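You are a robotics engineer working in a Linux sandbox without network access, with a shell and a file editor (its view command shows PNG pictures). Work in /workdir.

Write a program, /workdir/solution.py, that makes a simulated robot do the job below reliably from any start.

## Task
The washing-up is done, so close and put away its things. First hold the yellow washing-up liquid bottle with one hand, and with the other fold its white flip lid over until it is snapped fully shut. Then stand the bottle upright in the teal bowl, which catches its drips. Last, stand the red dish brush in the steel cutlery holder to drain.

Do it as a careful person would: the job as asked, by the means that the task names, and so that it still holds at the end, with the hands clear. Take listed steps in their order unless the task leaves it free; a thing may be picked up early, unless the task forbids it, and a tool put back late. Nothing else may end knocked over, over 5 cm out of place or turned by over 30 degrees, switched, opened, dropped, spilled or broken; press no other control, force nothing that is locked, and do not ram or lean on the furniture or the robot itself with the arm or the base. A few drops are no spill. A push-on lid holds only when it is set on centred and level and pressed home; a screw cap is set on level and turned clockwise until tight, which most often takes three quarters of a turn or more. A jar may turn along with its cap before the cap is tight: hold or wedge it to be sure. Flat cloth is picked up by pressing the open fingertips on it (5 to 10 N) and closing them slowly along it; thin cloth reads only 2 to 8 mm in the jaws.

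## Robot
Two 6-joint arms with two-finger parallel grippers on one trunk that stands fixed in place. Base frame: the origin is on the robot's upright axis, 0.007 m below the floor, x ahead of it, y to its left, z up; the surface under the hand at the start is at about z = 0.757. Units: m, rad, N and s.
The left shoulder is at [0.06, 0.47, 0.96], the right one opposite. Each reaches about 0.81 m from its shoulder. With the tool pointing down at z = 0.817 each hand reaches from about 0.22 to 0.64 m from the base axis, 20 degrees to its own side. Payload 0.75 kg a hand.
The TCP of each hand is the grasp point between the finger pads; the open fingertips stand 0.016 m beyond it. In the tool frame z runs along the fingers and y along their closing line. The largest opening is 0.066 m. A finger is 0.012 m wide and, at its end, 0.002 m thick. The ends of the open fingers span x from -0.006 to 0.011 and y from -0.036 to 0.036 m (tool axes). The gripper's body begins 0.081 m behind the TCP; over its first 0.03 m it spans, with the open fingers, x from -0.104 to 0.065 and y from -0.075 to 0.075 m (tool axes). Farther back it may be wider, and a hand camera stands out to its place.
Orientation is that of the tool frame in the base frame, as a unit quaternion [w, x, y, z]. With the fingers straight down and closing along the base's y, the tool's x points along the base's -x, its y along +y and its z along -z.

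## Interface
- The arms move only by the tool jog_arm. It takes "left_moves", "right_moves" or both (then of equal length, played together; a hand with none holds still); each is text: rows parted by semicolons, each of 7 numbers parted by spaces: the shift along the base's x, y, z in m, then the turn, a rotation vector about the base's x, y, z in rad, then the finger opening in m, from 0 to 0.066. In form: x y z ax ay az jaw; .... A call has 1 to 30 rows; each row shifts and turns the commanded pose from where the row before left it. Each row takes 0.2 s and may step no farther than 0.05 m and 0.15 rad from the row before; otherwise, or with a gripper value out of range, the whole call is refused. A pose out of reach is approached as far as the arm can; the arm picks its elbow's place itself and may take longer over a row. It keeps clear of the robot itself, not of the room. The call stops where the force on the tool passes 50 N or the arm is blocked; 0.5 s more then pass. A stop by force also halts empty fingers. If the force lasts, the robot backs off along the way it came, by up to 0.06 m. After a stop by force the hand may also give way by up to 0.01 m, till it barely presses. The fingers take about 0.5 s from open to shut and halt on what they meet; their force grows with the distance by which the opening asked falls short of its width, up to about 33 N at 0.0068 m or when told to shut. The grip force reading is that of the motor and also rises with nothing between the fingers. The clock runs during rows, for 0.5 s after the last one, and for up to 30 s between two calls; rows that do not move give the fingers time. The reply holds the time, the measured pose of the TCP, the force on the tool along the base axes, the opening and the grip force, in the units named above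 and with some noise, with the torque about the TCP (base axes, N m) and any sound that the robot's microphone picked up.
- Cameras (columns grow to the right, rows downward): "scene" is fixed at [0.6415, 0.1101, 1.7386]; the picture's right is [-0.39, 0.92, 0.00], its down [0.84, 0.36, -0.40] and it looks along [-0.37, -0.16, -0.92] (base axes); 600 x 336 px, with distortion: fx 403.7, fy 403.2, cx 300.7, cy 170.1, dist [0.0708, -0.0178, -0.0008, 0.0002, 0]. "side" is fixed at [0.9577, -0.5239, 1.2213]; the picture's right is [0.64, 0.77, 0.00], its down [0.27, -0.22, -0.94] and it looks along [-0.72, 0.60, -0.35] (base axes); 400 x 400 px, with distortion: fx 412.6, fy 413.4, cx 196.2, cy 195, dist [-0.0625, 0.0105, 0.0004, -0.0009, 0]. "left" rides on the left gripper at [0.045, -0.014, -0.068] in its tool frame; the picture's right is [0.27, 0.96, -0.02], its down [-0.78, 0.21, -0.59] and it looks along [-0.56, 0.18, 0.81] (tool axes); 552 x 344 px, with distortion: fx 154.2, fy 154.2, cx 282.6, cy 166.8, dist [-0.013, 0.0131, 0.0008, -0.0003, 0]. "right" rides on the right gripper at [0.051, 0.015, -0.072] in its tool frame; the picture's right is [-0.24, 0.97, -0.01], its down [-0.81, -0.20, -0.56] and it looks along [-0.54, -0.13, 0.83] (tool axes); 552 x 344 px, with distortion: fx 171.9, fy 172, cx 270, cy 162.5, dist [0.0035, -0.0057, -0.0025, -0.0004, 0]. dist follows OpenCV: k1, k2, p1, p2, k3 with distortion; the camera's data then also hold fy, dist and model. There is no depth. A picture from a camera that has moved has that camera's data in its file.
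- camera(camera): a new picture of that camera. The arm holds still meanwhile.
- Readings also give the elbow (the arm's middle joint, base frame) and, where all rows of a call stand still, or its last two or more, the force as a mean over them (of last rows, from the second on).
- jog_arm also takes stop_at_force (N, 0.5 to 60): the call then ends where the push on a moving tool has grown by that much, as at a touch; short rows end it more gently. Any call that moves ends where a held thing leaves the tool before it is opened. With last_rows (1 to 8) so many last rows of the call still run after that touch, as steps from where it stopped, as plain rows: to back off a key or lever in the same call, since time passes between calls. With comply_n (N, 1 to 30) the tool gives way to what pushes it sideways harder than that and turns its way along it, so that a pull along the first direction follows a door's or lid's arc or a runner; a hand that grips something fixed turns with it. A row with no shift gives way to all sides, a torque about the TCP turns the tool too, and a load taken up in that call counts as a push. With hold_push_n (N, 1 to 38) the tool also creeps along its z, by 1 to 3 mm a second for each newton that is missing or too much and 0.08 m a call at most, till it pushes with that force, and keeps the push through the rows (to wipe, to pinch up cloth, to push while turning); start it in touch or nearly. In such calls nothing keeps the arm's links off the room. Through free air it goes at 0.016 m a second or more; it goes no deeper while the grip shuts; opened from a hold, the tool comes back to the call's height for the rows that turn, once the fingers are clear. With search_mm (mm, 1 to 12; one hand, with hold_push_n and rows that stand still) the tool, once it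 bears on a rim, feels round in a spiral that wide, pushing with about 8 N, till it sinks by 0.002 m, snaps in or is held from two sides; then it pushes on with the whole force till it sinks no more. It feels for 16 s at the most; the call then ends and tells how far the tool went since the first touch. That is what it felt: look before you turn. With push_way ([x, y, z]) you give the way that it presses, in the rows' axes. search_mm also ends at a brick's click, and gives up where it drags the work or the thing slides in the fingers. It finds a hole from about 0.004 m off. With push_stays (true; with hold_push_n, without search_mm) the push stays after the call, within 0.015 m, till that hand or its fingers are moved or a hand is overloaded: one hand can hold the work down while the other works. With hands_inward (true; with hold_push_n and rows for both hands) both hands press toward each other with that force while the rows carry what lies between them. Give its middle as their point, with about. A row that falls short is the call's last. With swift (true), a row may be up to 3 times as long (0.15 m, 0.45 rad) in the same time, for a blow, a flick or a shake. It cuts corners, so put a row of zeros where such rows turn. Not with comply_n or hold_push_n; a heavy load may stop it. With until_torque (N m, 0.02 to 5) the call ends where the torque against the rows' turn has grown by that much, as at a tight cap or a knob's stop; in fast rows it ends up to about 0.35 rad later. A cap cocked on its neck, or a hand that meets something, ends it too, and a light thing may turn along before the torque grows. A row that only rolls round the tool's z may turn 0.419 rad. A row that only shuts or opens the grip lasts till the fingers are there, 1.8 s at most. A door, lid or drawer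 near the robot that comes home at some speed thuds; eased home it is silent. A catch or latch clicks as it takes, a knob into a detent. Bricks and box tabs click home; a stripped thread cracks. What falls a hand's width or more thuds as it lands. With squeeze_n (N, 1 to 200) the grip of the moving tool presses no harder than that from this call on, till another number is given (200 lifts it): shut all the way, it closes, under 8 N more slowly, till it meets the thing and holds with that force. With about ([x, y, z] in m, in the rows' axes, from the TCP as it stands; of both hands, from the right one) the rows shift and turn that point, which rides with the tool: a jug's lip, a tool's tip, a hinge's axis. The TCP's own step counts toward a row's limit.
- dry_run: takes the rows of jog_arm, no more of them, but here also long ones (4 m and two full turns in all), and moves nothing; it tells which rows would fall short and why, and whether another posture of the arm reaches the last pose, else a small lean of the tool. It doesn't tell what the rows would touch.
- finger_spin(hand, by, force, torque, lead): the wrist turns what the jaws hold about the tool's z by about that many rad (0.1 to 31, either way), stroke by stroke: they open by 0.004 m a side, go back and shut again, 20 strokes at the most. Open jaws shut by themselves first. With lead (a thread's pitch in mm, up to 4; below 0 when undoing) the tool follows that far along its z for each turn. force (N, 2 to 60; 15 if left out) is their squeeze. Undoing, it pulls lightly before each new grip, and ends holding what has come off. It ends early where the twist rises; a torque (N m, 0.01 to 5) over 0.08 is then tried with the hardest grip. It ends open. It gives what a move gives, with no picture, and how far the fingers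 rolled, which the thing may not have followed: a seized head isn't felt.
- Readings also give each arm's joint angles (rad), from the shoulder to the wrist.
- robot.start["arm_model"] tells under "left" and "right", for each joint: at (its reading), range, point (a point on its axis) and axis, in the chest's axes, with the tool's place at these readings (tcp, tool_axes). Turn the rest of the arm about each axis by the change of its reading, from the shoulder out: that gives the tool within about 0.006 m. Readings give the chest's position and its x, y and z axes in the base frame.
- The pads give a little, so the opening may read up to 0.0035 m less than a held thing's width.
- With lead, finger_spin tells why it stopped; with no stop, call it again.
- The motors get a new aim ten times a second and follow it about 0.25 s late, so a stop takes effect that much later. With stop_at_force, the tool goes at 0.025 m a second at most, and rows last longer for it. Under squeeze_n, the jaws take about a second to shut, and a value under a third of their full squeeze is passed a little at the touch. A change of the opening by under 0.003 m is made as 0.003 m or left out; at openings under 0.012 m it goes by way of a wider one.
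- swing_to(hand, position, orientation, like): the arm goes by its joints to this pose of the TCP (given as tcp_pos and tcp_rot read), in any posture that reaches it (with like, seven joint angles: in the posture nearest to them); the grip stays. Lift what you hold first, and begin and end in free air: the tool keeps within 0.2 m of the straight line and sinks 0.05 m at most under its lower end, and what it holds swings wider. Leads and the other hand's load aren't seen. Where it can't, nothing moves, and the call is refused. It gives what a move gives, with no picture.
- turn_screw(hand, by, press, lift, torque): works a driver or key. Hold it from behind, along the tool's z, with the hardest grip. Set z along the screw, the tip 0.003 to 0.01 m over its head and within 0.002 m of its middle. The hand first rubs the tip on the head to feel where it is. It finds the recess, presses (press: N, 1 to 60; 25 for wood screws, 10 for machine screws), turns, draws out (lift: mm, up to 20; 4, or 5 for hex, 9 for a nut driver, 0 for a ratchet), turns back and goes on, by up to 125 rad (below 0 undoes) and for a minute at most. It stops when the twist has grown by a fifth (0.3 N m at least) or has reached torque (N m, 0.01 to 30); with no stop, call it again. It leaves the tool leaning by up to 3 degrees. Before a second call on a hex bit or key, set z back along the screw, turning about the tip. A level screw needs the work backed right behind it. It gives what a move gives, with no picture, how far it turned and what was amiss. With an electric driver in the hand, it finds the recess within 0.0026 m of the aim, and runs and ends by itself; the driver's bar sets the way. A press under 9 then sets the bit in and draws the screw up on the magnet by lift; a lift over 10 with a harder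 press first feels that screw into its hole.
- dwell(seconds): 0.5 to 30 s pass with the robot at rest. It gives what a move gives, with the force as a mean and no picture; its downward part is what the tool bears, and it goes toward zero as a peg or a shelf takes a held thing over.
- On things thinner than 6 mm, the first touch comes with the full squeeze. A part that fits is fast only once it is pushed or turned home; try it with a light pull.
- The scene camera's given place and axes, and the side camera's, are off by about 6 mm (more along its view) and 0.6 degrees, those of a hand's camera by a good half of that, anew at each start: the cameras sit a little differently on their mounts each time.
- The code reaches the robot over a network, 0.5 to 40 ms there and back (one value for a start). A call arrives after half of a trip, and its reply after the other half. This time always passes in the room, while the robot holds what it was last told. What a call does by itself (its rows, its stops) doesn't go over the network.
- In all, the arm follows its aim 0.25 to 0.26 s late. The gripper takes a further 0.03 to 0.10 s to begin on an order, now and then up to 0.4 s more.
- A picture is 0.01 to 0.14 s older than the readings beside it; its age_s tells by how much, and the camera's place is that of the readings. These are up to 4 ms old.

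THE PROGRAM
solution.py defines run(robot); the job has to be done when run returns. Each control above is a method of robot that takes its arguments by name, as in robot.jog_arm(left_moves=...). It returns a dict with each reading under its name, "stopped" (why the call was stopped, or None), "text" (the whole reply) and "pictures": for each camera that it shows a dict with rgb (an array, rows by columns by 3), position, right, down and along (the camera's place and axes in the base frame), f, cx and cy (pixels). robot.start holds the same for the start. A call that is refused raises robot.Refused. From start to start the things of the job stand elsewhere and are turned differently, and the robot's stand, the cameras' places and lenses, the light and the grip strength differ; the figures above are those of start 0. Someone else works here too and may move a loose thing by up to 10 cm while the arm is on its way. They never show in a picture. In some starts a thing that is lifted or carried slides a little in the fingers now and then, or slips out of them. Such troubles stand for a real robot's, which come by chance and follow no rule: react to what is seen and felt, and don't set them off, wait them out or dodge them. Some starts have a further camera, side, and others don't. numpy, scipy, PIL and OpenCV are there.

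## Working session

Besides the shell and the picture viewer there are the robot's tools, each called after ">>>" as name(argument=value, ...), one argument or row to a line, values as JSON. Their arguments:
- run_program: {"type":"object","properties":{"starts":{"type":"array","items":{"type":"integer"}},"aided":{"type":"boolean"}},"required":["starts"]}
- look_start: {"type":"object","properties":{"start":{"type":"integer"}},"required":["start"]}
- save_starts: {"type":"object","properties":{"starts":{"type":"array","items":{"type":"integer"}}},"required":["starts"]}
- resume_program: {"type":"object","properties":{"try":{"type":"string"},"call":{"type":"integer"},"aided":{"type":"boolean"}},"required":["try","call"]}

Start 0 reads:
t: 0.0
left_tcp_pos: [0.2885, 0.0347, 1.0802]
left_tcp_rot: [-0.003, 0.0, 1.0, 0.007]
left_force: [0.7, -2.5, 1.1]
left_moment: [0.03, 0.0, 0.0]
left_opening: 0.0659
left_finger_force: 0.0
left_joint angles: [1.087, 0.567, 0.0, 0.667, 0.0, 1.923, 1.086]
left_elbow: [0.158, 0.283, 1.181]
right_tcp_pos: [0.289, -0.205, 1.1138]
right_tcp_rot: [-0.003, 0.001, 1.0, -0.004]
right_force: [-0.3, -0.7, -0.2]
right_moment: [0.01, -0.06, -0.01]
right_opening: 0.0659
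right_finger_force: 0.1
right_joint angles: [0.859, -0.009, 0.0, 1.401, -0.002, 1.759, 0.859]
right_elbow: [0.097, -0.427, 1.261]
chest position: [0.0, 0.0001, 0.9599]
chest axes: [[1.0, -0.0002, 0.0], [0.0002, 1.0, 0.0], [0.0, 0.0, 1.0]]
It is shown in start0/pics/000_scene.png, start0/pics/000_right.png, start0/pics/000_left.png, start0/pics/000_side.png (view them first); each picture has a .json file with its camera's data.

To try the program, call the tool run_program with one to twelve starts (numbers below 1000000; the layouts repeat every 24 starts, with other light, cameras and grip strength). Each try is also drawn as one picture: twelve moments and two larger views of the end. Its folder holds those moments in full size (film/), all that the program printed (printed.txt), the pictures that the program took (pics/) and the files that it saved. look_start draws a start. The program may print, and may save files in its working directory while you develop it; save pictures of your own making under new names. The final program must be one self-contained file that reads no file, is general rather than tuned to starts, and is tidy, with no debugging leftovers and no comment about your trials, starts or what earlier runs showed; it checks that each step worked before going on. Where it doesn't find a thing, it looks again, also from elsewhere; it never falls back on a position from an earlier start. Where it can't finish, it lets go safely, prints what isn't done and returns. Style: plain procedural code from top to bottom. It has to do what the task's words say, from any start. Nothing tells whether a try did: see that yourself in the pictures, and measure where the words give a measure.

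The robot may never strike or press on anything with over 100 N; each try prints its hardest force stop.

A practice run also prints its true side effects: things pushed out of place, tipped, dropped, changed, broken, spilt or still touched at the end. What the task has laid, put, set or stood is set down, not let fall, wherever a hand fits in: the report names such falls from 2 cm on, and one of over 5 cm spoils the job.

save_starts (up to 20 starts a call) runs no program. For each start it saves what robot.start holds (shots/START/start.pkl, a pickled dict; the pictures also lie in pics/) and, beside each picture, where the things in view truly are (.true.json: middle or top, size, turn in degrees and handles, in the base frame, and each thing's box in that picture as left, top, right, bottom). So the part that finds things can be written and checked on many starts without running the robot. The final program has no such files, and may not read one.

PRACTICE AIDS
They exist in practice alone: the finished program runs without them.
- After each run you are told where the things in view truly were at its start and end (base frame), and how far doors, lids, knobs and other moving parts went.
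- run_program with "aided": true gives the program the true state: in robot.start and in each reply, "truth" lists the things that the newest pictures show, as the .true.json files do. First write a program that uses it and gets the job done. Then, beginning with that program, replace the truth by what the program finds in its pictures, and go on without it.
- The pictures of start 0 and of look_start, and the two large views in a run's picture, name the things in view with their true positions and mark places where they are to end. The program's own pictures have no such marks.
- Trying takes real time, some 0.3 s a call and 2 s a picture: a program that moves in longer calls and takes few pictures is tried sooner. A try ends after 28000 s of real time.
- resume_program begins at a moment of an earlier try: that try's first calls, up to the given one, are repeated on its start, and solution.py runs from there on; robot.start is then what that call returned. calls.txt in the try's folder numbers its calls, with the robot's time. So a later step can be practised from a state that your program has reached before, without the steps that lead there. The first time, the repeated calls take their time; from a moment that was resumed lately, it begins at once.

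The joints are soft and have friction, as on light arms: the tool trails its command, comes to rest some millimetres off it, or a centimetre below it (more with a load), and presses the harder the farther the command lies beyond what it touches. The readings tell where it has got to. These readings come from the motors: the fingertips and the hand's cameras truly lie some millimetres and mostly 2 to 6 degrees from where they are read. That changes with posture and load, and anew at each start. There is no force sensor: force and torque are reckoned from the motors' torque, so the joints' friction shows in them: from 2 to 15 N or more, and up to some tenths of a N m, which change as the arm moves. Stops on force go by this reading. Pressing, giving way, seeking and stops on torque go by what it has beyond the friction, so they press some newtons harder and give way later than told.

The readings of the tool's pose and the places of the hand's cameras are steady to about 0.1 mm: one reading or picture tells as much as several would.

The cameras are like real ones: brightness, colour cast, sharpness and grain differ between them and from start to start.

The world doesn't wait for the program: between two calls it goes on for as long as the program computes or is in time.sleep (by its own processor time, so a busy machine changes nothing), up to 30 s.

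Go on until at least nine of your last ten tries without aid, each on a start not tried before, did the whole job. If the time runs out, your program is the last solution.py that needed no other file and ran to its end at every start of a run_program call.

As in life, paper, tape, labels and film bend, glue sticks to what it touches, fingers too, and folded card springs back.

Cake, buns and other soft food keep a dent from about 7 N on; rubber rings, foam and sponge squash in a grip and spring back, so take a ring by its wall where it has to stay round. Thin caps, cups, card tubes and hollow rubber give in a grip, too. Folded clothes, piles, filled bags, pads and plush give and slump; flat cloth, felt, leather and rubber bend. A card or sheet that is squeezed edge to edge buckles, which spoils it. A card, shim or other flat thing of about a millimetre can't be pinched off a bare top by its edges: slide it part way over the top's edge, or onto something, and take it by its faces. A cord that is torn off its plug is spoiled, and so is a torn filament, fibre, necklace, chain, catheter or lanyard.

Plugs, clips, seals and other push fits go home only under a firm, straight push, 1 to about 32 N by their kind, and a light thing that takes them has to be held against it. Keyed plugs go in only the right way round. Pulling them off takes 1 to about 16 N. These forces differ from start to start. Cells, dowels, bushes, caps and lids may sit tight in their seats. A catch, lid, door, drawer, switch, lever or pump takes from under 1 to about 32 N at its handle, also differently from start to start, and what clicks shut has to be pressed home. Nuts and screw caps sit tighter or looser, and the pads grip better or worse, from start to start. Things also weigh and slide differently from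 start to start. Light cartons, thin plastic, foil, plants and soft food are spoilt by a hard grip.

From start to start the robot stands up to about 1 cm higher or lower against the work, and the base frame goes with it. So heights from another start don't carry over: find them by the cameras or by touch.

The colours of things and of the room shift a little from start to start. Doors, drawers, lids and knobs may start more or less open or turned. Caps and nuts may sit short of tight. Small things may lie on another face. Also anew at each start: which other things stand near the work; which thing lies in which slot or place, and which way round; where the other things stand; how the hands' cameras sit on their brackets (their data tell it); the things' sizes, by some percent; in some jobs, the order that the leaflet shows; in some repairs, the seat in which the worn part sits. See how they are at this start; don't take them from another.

```bash
cd /workdir; ls -laR . | head -50; cat start0/pics/*.json; nproc; python3 -c "import cv2, scipy, numpy; print(cv2.__version__, scipy.__version__, numpy.__version__)"
```

```text
.:
total 16
drwxr-xr-x  4 agent agent 4096 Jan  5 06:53 .
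drwxr-xr-x 22 root  root  4096 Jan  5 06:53 ..
drwxr-xr-x  2 agent agent 4096 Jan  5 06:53 pics
drwxr-xr-x  3 agent agent 4096 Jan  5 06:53 start0

./pics:
total 8
drwxr-xr-x 2 agent agent 4096 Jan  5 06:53 .
drwxr-xr-x 4 agent agent 4096 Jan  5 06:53 ..

./start0:
total 12
drwxr-xr-x 3 agent agent 4096 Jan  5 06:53 .
drwxr-xr-x 4 agent agent 4096 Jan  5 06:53 ..
drwxr-xr-x 2 agent agent 4096 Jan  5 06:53 pics

./start0/pics:
total 1176
drwxr-xr-x 2 agent agent   4096 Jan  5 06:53 .
drwxr-xr-x 3 agent agent   4096 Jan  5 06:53 ..
-rw-r--r-- 1 agent agent    273 Jan  1  1970 000_left.json
-rw-r--r-- 1 agent agent 264178 Jan  1  1970 000_left.png
-rw-r--r-- 1 agent agent    280 Jan  1  1970 000_right.json
-rw-r--r-- 1 agent agent 296255 Jan  1  1970 000_right.png
-rw-r--r-- 1 agent agent    273 Jan  1  1970 000_scene.json
-rw-r--r-- 1 agent agent 340385 Jan  1  1970 000_scene.png
-rw-r--r-- 1 agent agent    275 Jan  1  1970 000_side.json
-rw-r--r-- 1 agent agent 269085 Jan  1  1970 000_side.png
{"position": [0.2433, 0.0174, 1.1479], "right": [-0.2731, 0.9615, 0.0328], "down": [0.783, 0.2024, 0.5882], "along": [0.559, 0.1862, -0.808], "f": 154.2, "cx": 282.6, "cy": 166.8, "fy": 154.2, "dist": [-0.013, 0.0131, 0.0008, -0.0003, 0], "model": "radial", "age_s": 0.045}{"position": [0.2371, -0.1899, 1.1854], "right": [0.2421, 0.9703, -0.002], "down": [0.8076, -0.2003, 0.5547], "along": [0.5377, -0.1359, -0.8321], "f": 171.9, "cx": 270.0, "cy": 162.5, "fy": 172.0, "dist": [0.0035, -0.0057, -0.0025, -0.0004, 0], "model": "radial", "age_s": 0.032}{"position": [0.6415, 0.1101, 1.7386], "right": [-0.3919, 0.92, 0.0], "down": [0.8436, 0.3593, -0.399], "along": [-0.3671, -0.1564, -0.917], "f": 403.7, "cx": 300.7, "cy": 170.1, "fy": 403.2, "dist": [0.0708, -0.0178, -0.0008, 0.0002, 0], "model":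 "radial", "age_s": 0.031}{"position": [0.9577, -0.5239, 1.2213], "right": [0.6381, 0.77, 0.0], "down": [0.2708, -0.2244, -0.9361], "along": [-0.7208, 0.5973, -0.3517], "f": 412.6, "cx": 196.2, "cy": 195.0, "fy": 413.4, "dist": [-0.0625, 0.0105, 0.0004, -0.0009, 0], "model": "radial", "age_s": 0.023}2
4.12.0 1.16.1 2.3.5
```

View /workdir/start0/pics/000_scene.png

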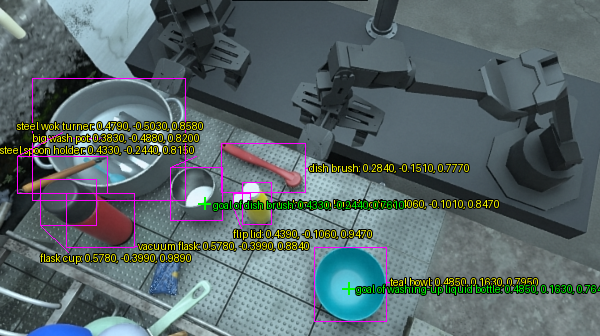

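View /workdir/start0/pics/000_side.png

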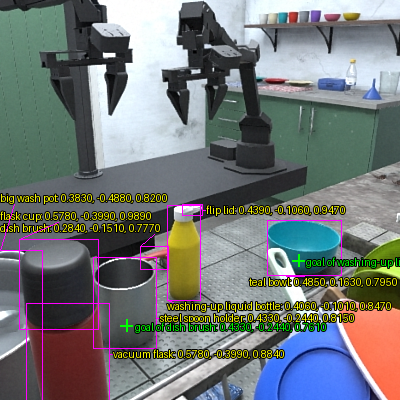

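View /workdir/start0/pics/000_left.png

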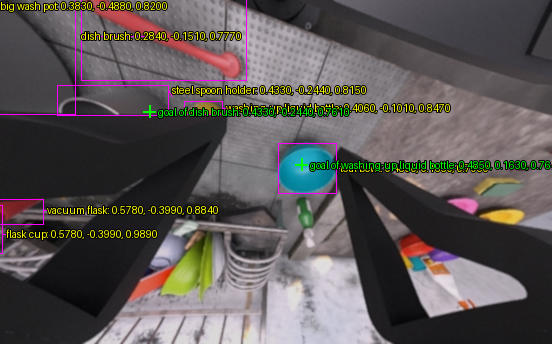

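View /workdir/start0/pics/000_right.png

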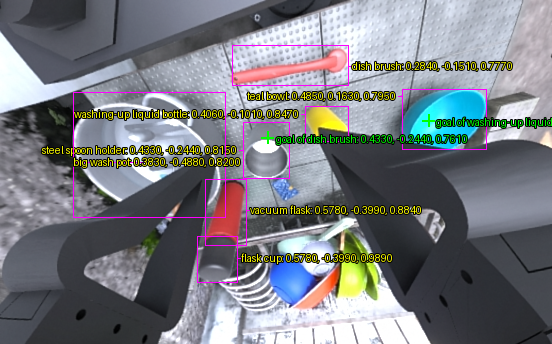

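>>> save_starts(
  starts=[0,1,2,3,4,5,6,7,8,9,10,11,12,13,14,15,16,17,18,19],
)

```text
shots/0: start.pkl, pics/000_scene.true.json, pics/000_right.true.json, pics/000_left.true.json, pics/000_side.true.json
shots/1: start.pkl, pics/000_scene.true.json, pics/000_right.true.json, pics/000_left.true.json, pics/000_side.true.json
shots/2: start.pkl, pics/000_scene.true.json, pics/000_right.true.json, pics/000_left.true.json, pics/000_side.true.json
shots/3: start.pkl, pics/000_scene.true.json, pics/000_right.true.json, pics/000_left.true.json, pics/000_side.true.json
shots/4: start.pkl, pics/000_scene.true.json, pics/000_right.true.json, pics/000_left.true.json, pics/000_side.true.json
shots/5: start.pkl, pics/000_scene.true.json, pics/000_right.true.json, pics/000_left.true.json, pics/000_side.true.json
shots/6: start.pkl, pics/000_scene.true.json, pics/000_right.true.json, pics/000_left.true.json, pics/000_side.true.json
shots/7: start.pkl, pics/000_scene.true.json, pics/000_right.true.json, pics/000_left.true.json, pics/000_side.true.json
shots/8: start.pkl, pics/000_scene.true.json, pics/000_right.true.json, pics/000_left.true.json, pics/000_side.true.json
shots/9: start.pkl, pics/000_scene.true.json, pics/000_right.true.json, pics/000_left.true.json, pics/000_side.true.json
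shots/10: start.pkl, pics/000_scene.true.json, pics/000_right.true.json, pics/000_left.true.json, pics/000_side.true.json
shots/11: start.pkl, pics/000_scene.true.json, pics/000_right.true.json, pics/000_left.true.json, pics/000_side.true.json
shots/12: start.pkl, pics/000_scene.true.json, pics/000_right.true.json, pics/000_left.true.json, pics/000_side.true.json
shots/13: start.pkl, pics/000_scene.true.json, pics/000_right.true.json, pics/000_left.true.json, pics/000_side.true.json
shots/14: start.pkl, pics/000_scene.true.json, pics/000_right.true.json, pics/000_left.true.json, pics/000_side.true.json
shots/15: start.pkl, pics/000_scene.true.json, pics/000_right.true.json, pics/000_left.true.json, pics/000_side.true.json
shots/16: start.pkl, pics/000_scene.true.json, pics/000_right.true.json, pics/000_left.true.json, pics/000_side.true.json
shots/17: start.pkl, pics/000_scene.true.json, pics/000_right.true.json, pics/000_left.true.json, pics/000_side.true.json
shots/18: start.pkl, pics/000_scene.true.json, pics/000_right.true.json, pics/000_left.true.json, pics/000_side.true.json
shots/19: start.pkl, pics/000_scene.true.json, pics/000_right.true.json, pics/000_left.true.json, pics/000_side.true.json
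```

>>> save_starts(
  starts=[20,21,22,23,24,25,26,27,28,29,30,31,32,33,34,35,36,37,38,39],
)

```text
shots/20: start.pkl, pics/000_scene.true.json, pics/000_right.true.json, pics/000_left.true.json, pics/000_side.true.json
shots/21: start.pkl, pics/000_scene.true.json, pics/000_right.true.json, pics/000_left.true.json, pics/000_side.true.json
shots/22: start.pkl, pics/000_scene.true.json, pics/000_right.true.json, pics/000_left.true.json, pics/000_side.true.json
shots/23: start.pkl, pics/000_scene.true.json, pics/000_right.true.json, pics/000_left.true.json, pics/000_side.true.json
shots/24: start.pkl, pics/000_scene.true.json, pics/000_right.true.json, pics/000_left.true.json, pics/000_side.true.json
shots/25: start.pkl, pics/000_scene.true.json, pics/000_right.true.json, pics/000_left.true.json, pics/000_side.true.json
shots/26: start.pkl, pics/000_scene.true.json, pics/000_right.true.json, pics/000_left.true.json, pics/000_side.true.json
shots/27: start.pkl, pics/000_scene.true.json, pics/000_right.true.json, pics/000_left.true.json, pics/000_side.true.json
shots/28: start.pkl, pics/000_scene.true.json, pics/000_right.true.json, pics/000_left.true.json, pics/000_side.true.json
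shots/29: start.pkl, pics/000_scene.true.json, pics/000_right.true.json, pics/000_left.true.json, pics/000_side.true.json
shots/30: start.pkl, pics/000_scene.true.json, pics/000_right.true.json, pics/000_left.true.json, pics/000_side.true.json
shots/31: start.pkl, pics/000_scene.true.json, pics/000_right.true.json, pics/000_left.true.json, pics/000_side.true.json
shots/32: start.pkl, pics/000_scene.true.json, pics/000_right.true.json, pics/000_left.true.json, pics/000_side.true.json
shots/33: start.pkl, pics/000_scene.true.json, pics/000_right.true.json, pics/000_left.true.json, pics/000_side.true.json
shots/34: start.pkl, pics/000_scene.true.json, pics/000_right.true.json, pics/000_left.true.json, pics/000_side.true.json
shots/35: start.pkl, pics/000_scene.true.json, pics/000_right.true.json, pics/000_left.true.json, pics/000_side.true.json
shots/36: start.pkl, pics/000_scene.true.json, pics/000_right.true.json, pics/000_left.true.json, pics/000_side.true.json
shots/37: start.pkl, pics/000_scene.true.json, pics/000_right.true.json, pics/000_left.true.json, pics/000_side.true.json
shots/38: start.pkl, pics/000_scene.true.json, pics/000_right.true.json, pics/000_left.true.json, pics/000_side.true.json
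shots/39: start.pkl, pics/000_scene.true.json, pics/000_right.true.json, pics/000_left.true.json, pics/000_side.true.json
```

```bash
cd /workdir; ls -la shots/0 shots/0/pics; cat shots/0/pics/000_scene.true.json; python3 -c "
import pickle
d=pickle.load(open('shots/0/start.pkl','rb'))
for k,v in d.items():
    if k=='pictures':
        for c,p in v.items(): print(c,{a:(b if a!='rgb' else (b.shape,b.dtype)) for a,b in p.items()})
    else: print(k,':',v)
"
```

```text
shots/0:
total 2192
drwxr-xr-x  3 agent agent    4096 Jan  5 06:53 .
drwxr-xr-x 42 agent agent    4096 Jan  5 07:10 ..
drwxr-xr-x  2 agent agent    4096 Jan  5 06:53 pics
-rw-r--r--  1 agent agent 2229588 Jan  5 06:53 start.pkl

shots/0/pics:
total 1136
drwxr-xr-x 2 agent agent   4096 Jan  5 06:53 .
drwxr-xr-x 3 agent agent   4096 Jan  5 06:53 ..
-rw-r--r-- 1 agent agent    273 Jan  1  1970 000_left.json
-rw-r--r-- 1 agent agent 254741 Jan  1  1970 000_left.png
-rw-r--r-- 1 agent agent   1820 Jan  1  1970 000_left.true.json
-rw-r--r-- 1 agent agent    280 Jan  1  1970 000_right.json
-rw-r--r-- 1 agent agent 282221 Jan  1  1970 000_right.png
-rw-r--r-- 1 agent agent   1822 Jan  1  1970 000_right.true.json
-rw-r--r-- 1 agent agent    273 Jan  1  1970 000_scene.json
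-rw-r--r-- 1 agent agent 317727 Jan  1  1970 000_scene.png
-rw-r--r-- 1 agent agent   1879 Jan  1  1970 000_scene.true.json
-rw-r--r-- 1 agent agent    275 Jan  1  1970 000_side.json
-rw-r--r-- 1 agent agent 261995 Jan  1  1970 000_side.png
-rw-r--r-- 1 agent agent   1851 Jan  1  1970 000_side.true.json
{"time_s": 0.0, "things": [{"name": "washing-up liquid bottle", "centre": [0.406, -0.101, 0.847], "size": [0.051, 0.064, 0.18], "yaw": -9.0, "tilt": 0, "foot_top_z": [0.757, 0.937], "box": [242, 182, 271, 224]}, {"name": "flip lid", "centre": [0.439, -0.106, 0.947], "handles": [[0.454, -0.108, 0.959]], "moves": "turns", "axis": [0.16, 0.99, 0.0], "pivot": [0.423, -0.103, 0.94], "now": 144.8, "shut_open": [0.0, 150.0], "box": [233, 193, 250, 207]}, {"name": "bowl", "top": [0.485, 0.163, 0.764], "size": [0.073, 0.073], "yaw": 56.0}, {"name": "dish brush", "centre": [0.284, -0.151, 0.777], "size": [0.25, 0.05, 0.039], "yaw": 84.0, "tilt": 0, "foot_top_z": [0.757, 0.797], "handles": [[0.277, -0.215, 0.77]], "box": [221, 143, 305, 192]}, {"name": "spoon holder", "top": [0.433, -0.244, 0.761], "size": [0.066, 0.066], "yaw": 35.0}, {"name": "steel spoon holder", "centre": [0.433, -0.244, 0.815], "size": [0.1, 0.098, 0.115], "yaw": 35.0, "tilt": 0, "foot_top_z": [0.757, 0.872], "box": [170, 167, 222, 220]}, {"name": "flask cup", "centre": [0.578, -0.399, 0.989], "size": [0.074, 0.072, 0.066], "yaw": -92.0, "tilt": 0, "foot_top_z": [0.956, 1.022], "box": [40, 179, 96, 225]}, {"name": "teal bowl", "centre": [0.485, 0.163, 0.795], "size": [0.154, 0.15, 0.075], "yaw": 56.0, "tilt": 0, "foot_top_z": [0.757, 0.832], "box": [314, 247, 386, 321]}, {"name": "vacuum flask", "centre": [0.578, -0.399, 0.884], "size": [0.076, 0.076, 0.253], "yaw": -92.0, "tilt": 0, "foot_top_z": [0.757, 1.01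], "box": [66, 193, 134, 247]}, {"name": "big wash pot", "centre": [0.383, -0.488, 0.82], "size": [0.284, 0.359, 0.126], "yaw": -135.0, "tilt": 0, "foot_top_z": [0.757, 0.883], "box": [32, 78, 185, 200]}, {"name": "steel wok turner", "centre": [0.479, -0.503, 0.858], "size": [0.317, 0.076, 0.019], "yaw": 170.0, "tilt": 39, "foot_top_z": [0.752, 0.964], "box": [17, 156, 107, 193]}]}stopped : None
text : t: 0.0
left_tcp_pos: [0.2885, 0.0347, 1.0802]
left_tcp_rot: [-0.003, 0.0, 1.0, 0.007]
left_force: [0.7, -2.5, 1.1]
left_moment: [0.03, 0.0, 0.0]
left_opening: 0.0659
left_finger_force: 0.0
left_joint angles: [1.087, 0.567, 0.0, 0.667, 0.0, 1.923, 1.086]
left_elbow: [0.158, 0.283, 1.181]
right_tcp_pos: [0.289, -0.205, 1.1138]
right_tcp_rot: [-0.003, 0.001, 1.0, -0.004]
right_force: [-0.3, -0.7, -0.2]
right_moment: [0.01, -0.06, -0.01]
right_opening: 0.0659
right_finger_force: 0.1
right_joint angles: [0.859, -0.009, 0.0, 1.401, -0.002, 1.759, 0.859]
right_elbow: [0.097, -0.427, 1.261]
chest position: [0.0, 0.0001, 0.9599]
chest axes: [[1.0, -0.0002, 0.0], [0.0002, 1.0, 0.0], [0.0, 0.0, 1.0]]
t : 0.0
left_tcp_pos : [0.2885, 0.0347, 1.0802]
left_tcp_rot : [-0.003, 0.0, 1.0, 0.007]
left_force : [0.7, -2.5, 1.1]
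left_moment : [0.03, 0.0, 0.0]
left_opening : 0.0659
left_finger_force : 0.0
left_joint angles : [1.087, 0.567, 0.0, 0.667, 0.0, 1.923, 1.086]
left_elbow : [0.158, 0.283, 1.181]
right_tcp_pos : [0.289, -0.205, 1.1138]
right_tcp_rot : [-0.003, 0.001, 1.0, -0.004]
right_force : [-0.3, -0.7, -0.2]
right_moment : [0.01, -0.06, -0.01]
right_opening : 0.0659
right_finger_force : 0.1
right_joint angles : [0.859, -0.009, 0.0, 1.401, -0.002, 1.759, 0.859]
right_elbow : [0.097, -0.427, 1.261]
chest position : [0.0, 0.0001, 0.9599]
chest axes : [[1.0, -0.0002, 0.0], [0.0002, 1.0, 0.0], [0.0, 0.0, 1.0]]
scene {'position': array([0.6415, 0.1101, 1.7386]), 'right': array([-0.3919,  0.92  ,  0.    ]), 'down': array([ 0.8436,  0.3593, -0.399 ]), 'along': array([-0.3671, -0.1564, -0.917 ]), 'f': 403.7, 'cx': 300.7, 'cy': 170.1, 'fy': 403.2, 'dist': array([ 0.0708, -0.0178, -0.0008,  0.0002,  0.    ]), 'model': 'radial', 'age_s': 0.031, 'rgb': ((336, 600, 3), dtype('uint8'))}
right {'position': array([ 0.2371, -0.1899,  1.1854]), 'right': array([ 0.2421,  0.9703, -0.002 ]), 'down': array([ 0.8076, -0.2003,  0.5547]), 'along': array([ 0.5377, -0.1359, -0.8321]), 'f': 171.9, 'cx': 270.0, 'cy': 162.5, 'fy': 172.0, 'dist': array([ 0.0035, -0.0057, -0.0025, -0.0004,  0.    ]), 'model': 'radial', 'age_s': 0.032, 'rgb': ((344, 552, 3), dtype('uint8'))}
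left {'position': array([0.2433, 0.0174, 1.1479]), 'right': array([-0.2731,  0.9615,  0.0328]), 'down': array([0.783 , 0.2024, 0.5882]), 'along': array([ 0.559 ,  0.1862, -0.808 ]), 'f': 154.2, 'cx': 282.6, 'cy': 166.8, 'fy': 154.2, 'dist': array([-0.013 ,  0.0131,  0.0008, -0.0003,  0.    ]), 'model': 'radial', 'age_s': 0.045, 'rgb': ((344, 552, 3), dtype('uint8'))}
side {'position': array([ 0.9577, -0.5239,  1.2213]), 'right': array([0.6381, 0.77  , 0.    ]), 'down': array([ 0.2708, -0.2244, -0.9361]), 'along': array([-0.7208,  0.5973, -0.3517]), 'f': 412.6, 'cx': 196.2, 'cy': 195.0, 'fy': 413.4, 'dist': array([-0.0625,  0.0105,  0.0004, -0.0009,  0.    ]), 'model': 'radial', 'age_s': 0.023, 'rgb': ((400, 400, 3), dtype('uint8'))}
arm_model : {'left': {'at': [1.08717, 0.56758, 0.0, 0.66724, 0.0007, 1.9237, 1.08647], 'range': [[-3.05433, 3.05433], [-1.81514, 1.22173], [0.0, 0.0], [0.03491, 3.10669], [-3.05433, 3.05433], [-1.8326, 2.19911], [-3.05433, 3.05433]], 'point': [[0.06, 0.47, -0.048], [0.06, 0.47, 0.0], [0.06, 0.47, 0.0], [0.1583, 0.2828, 0.221], [0.2461, 0.1156, 0.2869], [0.29, 0.032, 0.3199], [0.2891, 0.0336, 0.2152]], 'axis': [[0.0, 0.0, -1.0], [0.8853, 0.465, 0.0], [0.0, 0.0, 0.0], [0.8853, 0.465, 0.0], [-0.439, 0.8358, -0.3298], [0.8854, 0.4647, -0.0007], [0.0085, -0.0146, 0.9999]], 'slides': [False, False, False, False, False, False, False], 'tcp': [0.2884, 0.035, 0.1202], 'tool_axes': [[-1.0, 0.0001, 0.0077], [0.0003, 0.9999, 0.0146], [-0.0077, 0.0146, -0.9999]]}, 'right': {'at': [0.85853, -0.0089, 0.0, 1.4022, -0.00105, 1.75859, 0.85888], 'range': [[-3.05433, 3.05433], [-1.81514, 1.22173], [0.0, 0.0], [0.03491, 3.10669], [-3.05433, 3.05433], [-1.8326, 2.19911], [-3.05433, 3.05433]], 'point': [[0.06, -0.47, -0.0481], [0.06, -0.47, 0.0], [0.06, -0.47, 0.0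], [0.0972, -0.427, 0.3005], [0.2258, -0.278, 0.3358], [0.2902, -0.2035, 0.3535], [0.2896, -0.2044, 0.2488]], 'axis': [[0.0, 0.0, 1.0], [-0.7568, 0.6536, 0.0], [0.0, 0.0, 0.0], [-0.7568, 0.6536, 0.0], [0.6433, 0.7449, 0.1766], [-0.7567, 0.6538, -0.0011], [-0.0059, -0.0085, -0.9999]], 'slides': [False, False, False, False, False, False, False], 'tcp': [0.2891, -0.2052, 0.1538], 'tool_axes': [[-1.0, 0.0014, 0.0051], [0.0014, 1.0, -0.0085], [-0.0051, -0.0085, -1.0]]}}
```

```bash
cd /workdir; mkdir -p dev; cat > dev/common.py <<'E'
import json,pickle,glob,numpy as np,cv2
def truth(s):
    T={}
    for f in sorted(glob.glob(f'/workdir/shots/{s}/pics/*.true.json')):
        for t in json.load(open(f))['things']:
            T[t['name']]=t
    return T
def start(s): return pickle.load(open(f'/workdir/shots/{s}/start.pkl','rb'))
E
cd dev; python3 -c "
from common import *
for s in range(40):
    T=truth(s); d=start(s)
    b=T['washing-up liquid bottle'];l=T['flip lid'];r=T['dish brush'];h=T['steel spoon holder'];w=T['teal bowl']
    print(s,'side' if 'side' in d['pictures'] else '    ','B',b['centre'][:2],b['size'],b['yaw'],b['foot_top_z'],'L',l['now'],'Br',r['centre'][:2],r['size'],r['yaw'],r['tilt'],'H',h['centre'][:2],h['size'],'W',w['centre'][:2],w['size'])
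for s in range(40):
    T=truth(s); d=start(s)
    print(s,d['left_tcp_pos'],d['right_tcp_pos'],d['pictures']['scene']['position'],d['pictures']['scene']['f'],d['pictures']['scene']['rgb'].shape,d['pictures']['left']['rgb'].shape,d['chest position'],[(k,v['centre'][:2],v['foot_top_z'][1]) for k,v in T.items() if k not in ('washing-up liquid bottle','flip lid','dish brush','steel spoon holder','teal bowl','bowl','spoon holder')])
"
python3 -c "
from common import *
for k in range(2):
    ims=[]
    for s in range(12*k,12*k+12):
        im=start(s)['pictures']['scene']['rgb'][:,:,::-1].copy(); im=cv2.resize(im,(600,336)); cv2.putText(im,str(s),(5,20),0,0.7,(0,255,255),2); ims.append(im)
    cv2.imwrite(f'/workdir/pics/sheet{k}.png',np.vstack([np.hstack(ims[i*3:i*3+3]) for i in range(4)]))
"
```

```text
0 side B [0.406, -0.101] [0.051, 0.064, 0.18] -9.0 [0.757, 0.937] L 144.8 Br [0.284, -0.151] [0.25, 0.05, 0.039] 84.0 0 H [0.433, -0.244] [0.1, 0.098, 0.115] W [0.485, 0.163] [0.154, 0.15, 0.075]
1 side B [0.44, 0.005] [0.051, 0.064, 0.18] 132.0 [0.75, 0.93] L 150.0 Br [0.25, 0.018] [0.25, 0.05, 0.039] 87.0 0 H [0.396, -0.11] [0.1, 0.098, 0.115] W [0.414, 0.249] [0.154, 0.15, 0.075]
2 side B [0.423, -0.001] [0.051, 0.064, 0.18] -159.0 [0.759, 0.939] L 150.0 Br [0.245, -0.019] [0.25, 0.05, 0.039] -90.0 0 H [0.418, -0.176] [0.1, 0.098, 0.115] W [0.412, 0.154] [0.154, 0.15, 0.075]
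3 side B [0.459, -0.002] [0.051, 0.064, 0.18] -123.0 [0.746, 0.926] L 150.0 Br [0.327, -0.003] [0.25, 0.05, 0.039] 102.0 0 H [0.457, -0.167] [0.1, 0.098, 0.115] W [0.529, 0.246] [0.154, 0.15, 0.075]
4 side B [0.476, -0.044] [0.051, 0.064, 0.18] -68.0 [0.743, 0.923] L 145.4 Br [0.275, -0.101] [0.25, 0.05, 0.039] -83.0 0 H [0.405, -0.181] [0.1, 0.098, 0.115] W [0.378, 0.218] [0.154, 0.15, 0.075]
5 side B [0.436, -0.006] [0.051, 0.064, 0.18] 153.0 [0.752, 0.932] L 150.0 Br [0.317, -0.169] [0.25, 0.05, 0.039] 80.0 0 H [0.551, -0.167] [0.1, 0.098, 0.115] W [0.389, 0.165] [0.154, 0.15, 0.075]
6 side B [0.493, -0.17] [0.051, 0.064, 0.18] 150.0 [0.747, 0.927] L 150.0 Br [0.29, -0.092] [0.25, 0.05, 0.039] 85.0 0 H [0.416, -0.333] [0.1, 0.098, 0.115] W [0.418, -0.008] [0.154, 0.15, 0.075]
7 side B [0.442, -0.026] [0.051, 0.064, 0.18] -133.0 [0.753, 0.933] L 150.0 Br [0.305, -0.04] [0.25, 0.05, 0.039] -84.0 0 H [0.462, -0.223] [0.1, 0.098, 0.115] W [0.406, 0.213] [0.154, 0.15, 0.075]
8 side B [0.414, 0.101] [0.051, 0.064, 0.18] -62.0 [0.755, 0.935] L 140.5 Br [0.247, 0.044] [0.25, 0.05, 0.039] -94.0 0 H [0.464, 0.003] [0.1, 0.098, 0.115] W [0.337, 0.316] [0.154, 0.15, 0.075]
9 side B [0.486, 0.078] [0.051, 0.064, 0.18] -82.0 [0.75, 0.93] L 150.0 Br [0.319, -0.076] [0.25, 0.05, 0.039] 38.0 0 H [0.508, -0.15] [0.1, 0.098, 0.115] W [0.495, 0.263] [0.154, 0.15, 0.075]
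10 side B [0.453, -0.105] [0.051, 0.064, 0.18] 75.0 [0.752, 0.933] L 150.0 Br [0.231, -0.103] [0.25, 0.05, 0.039] -83.0 0 H [0.429, -0.212] [0.1, 0.098, 0.115] W [0.474, 0.14] [0.154, 0.15, 0.075]
11 side B [0.447, 0.063] [0.051, 0.064, 0.18] 42.0 [0.748, 0.928] L 139.9 Br [0.383, -0.105] [0.25, 0.05, 0.039] -178.0 0 H [0.418, -0.207] [0.1, 0.098, 0.115] W [0.332, 0.255] [0.154, 0.15, 0.075]Traceback (most recent call last):
  File "<string>", line 5, in <module>
    b=T['washing-up liquid bottle'];l=T['flip lid'];r=T['dish brush'];h=T['steel spoon holder'];w=T['teal bowl']
                                                                                                  ~^^^^^^^^^^^^^
KeyError: 'teal bowl'
```

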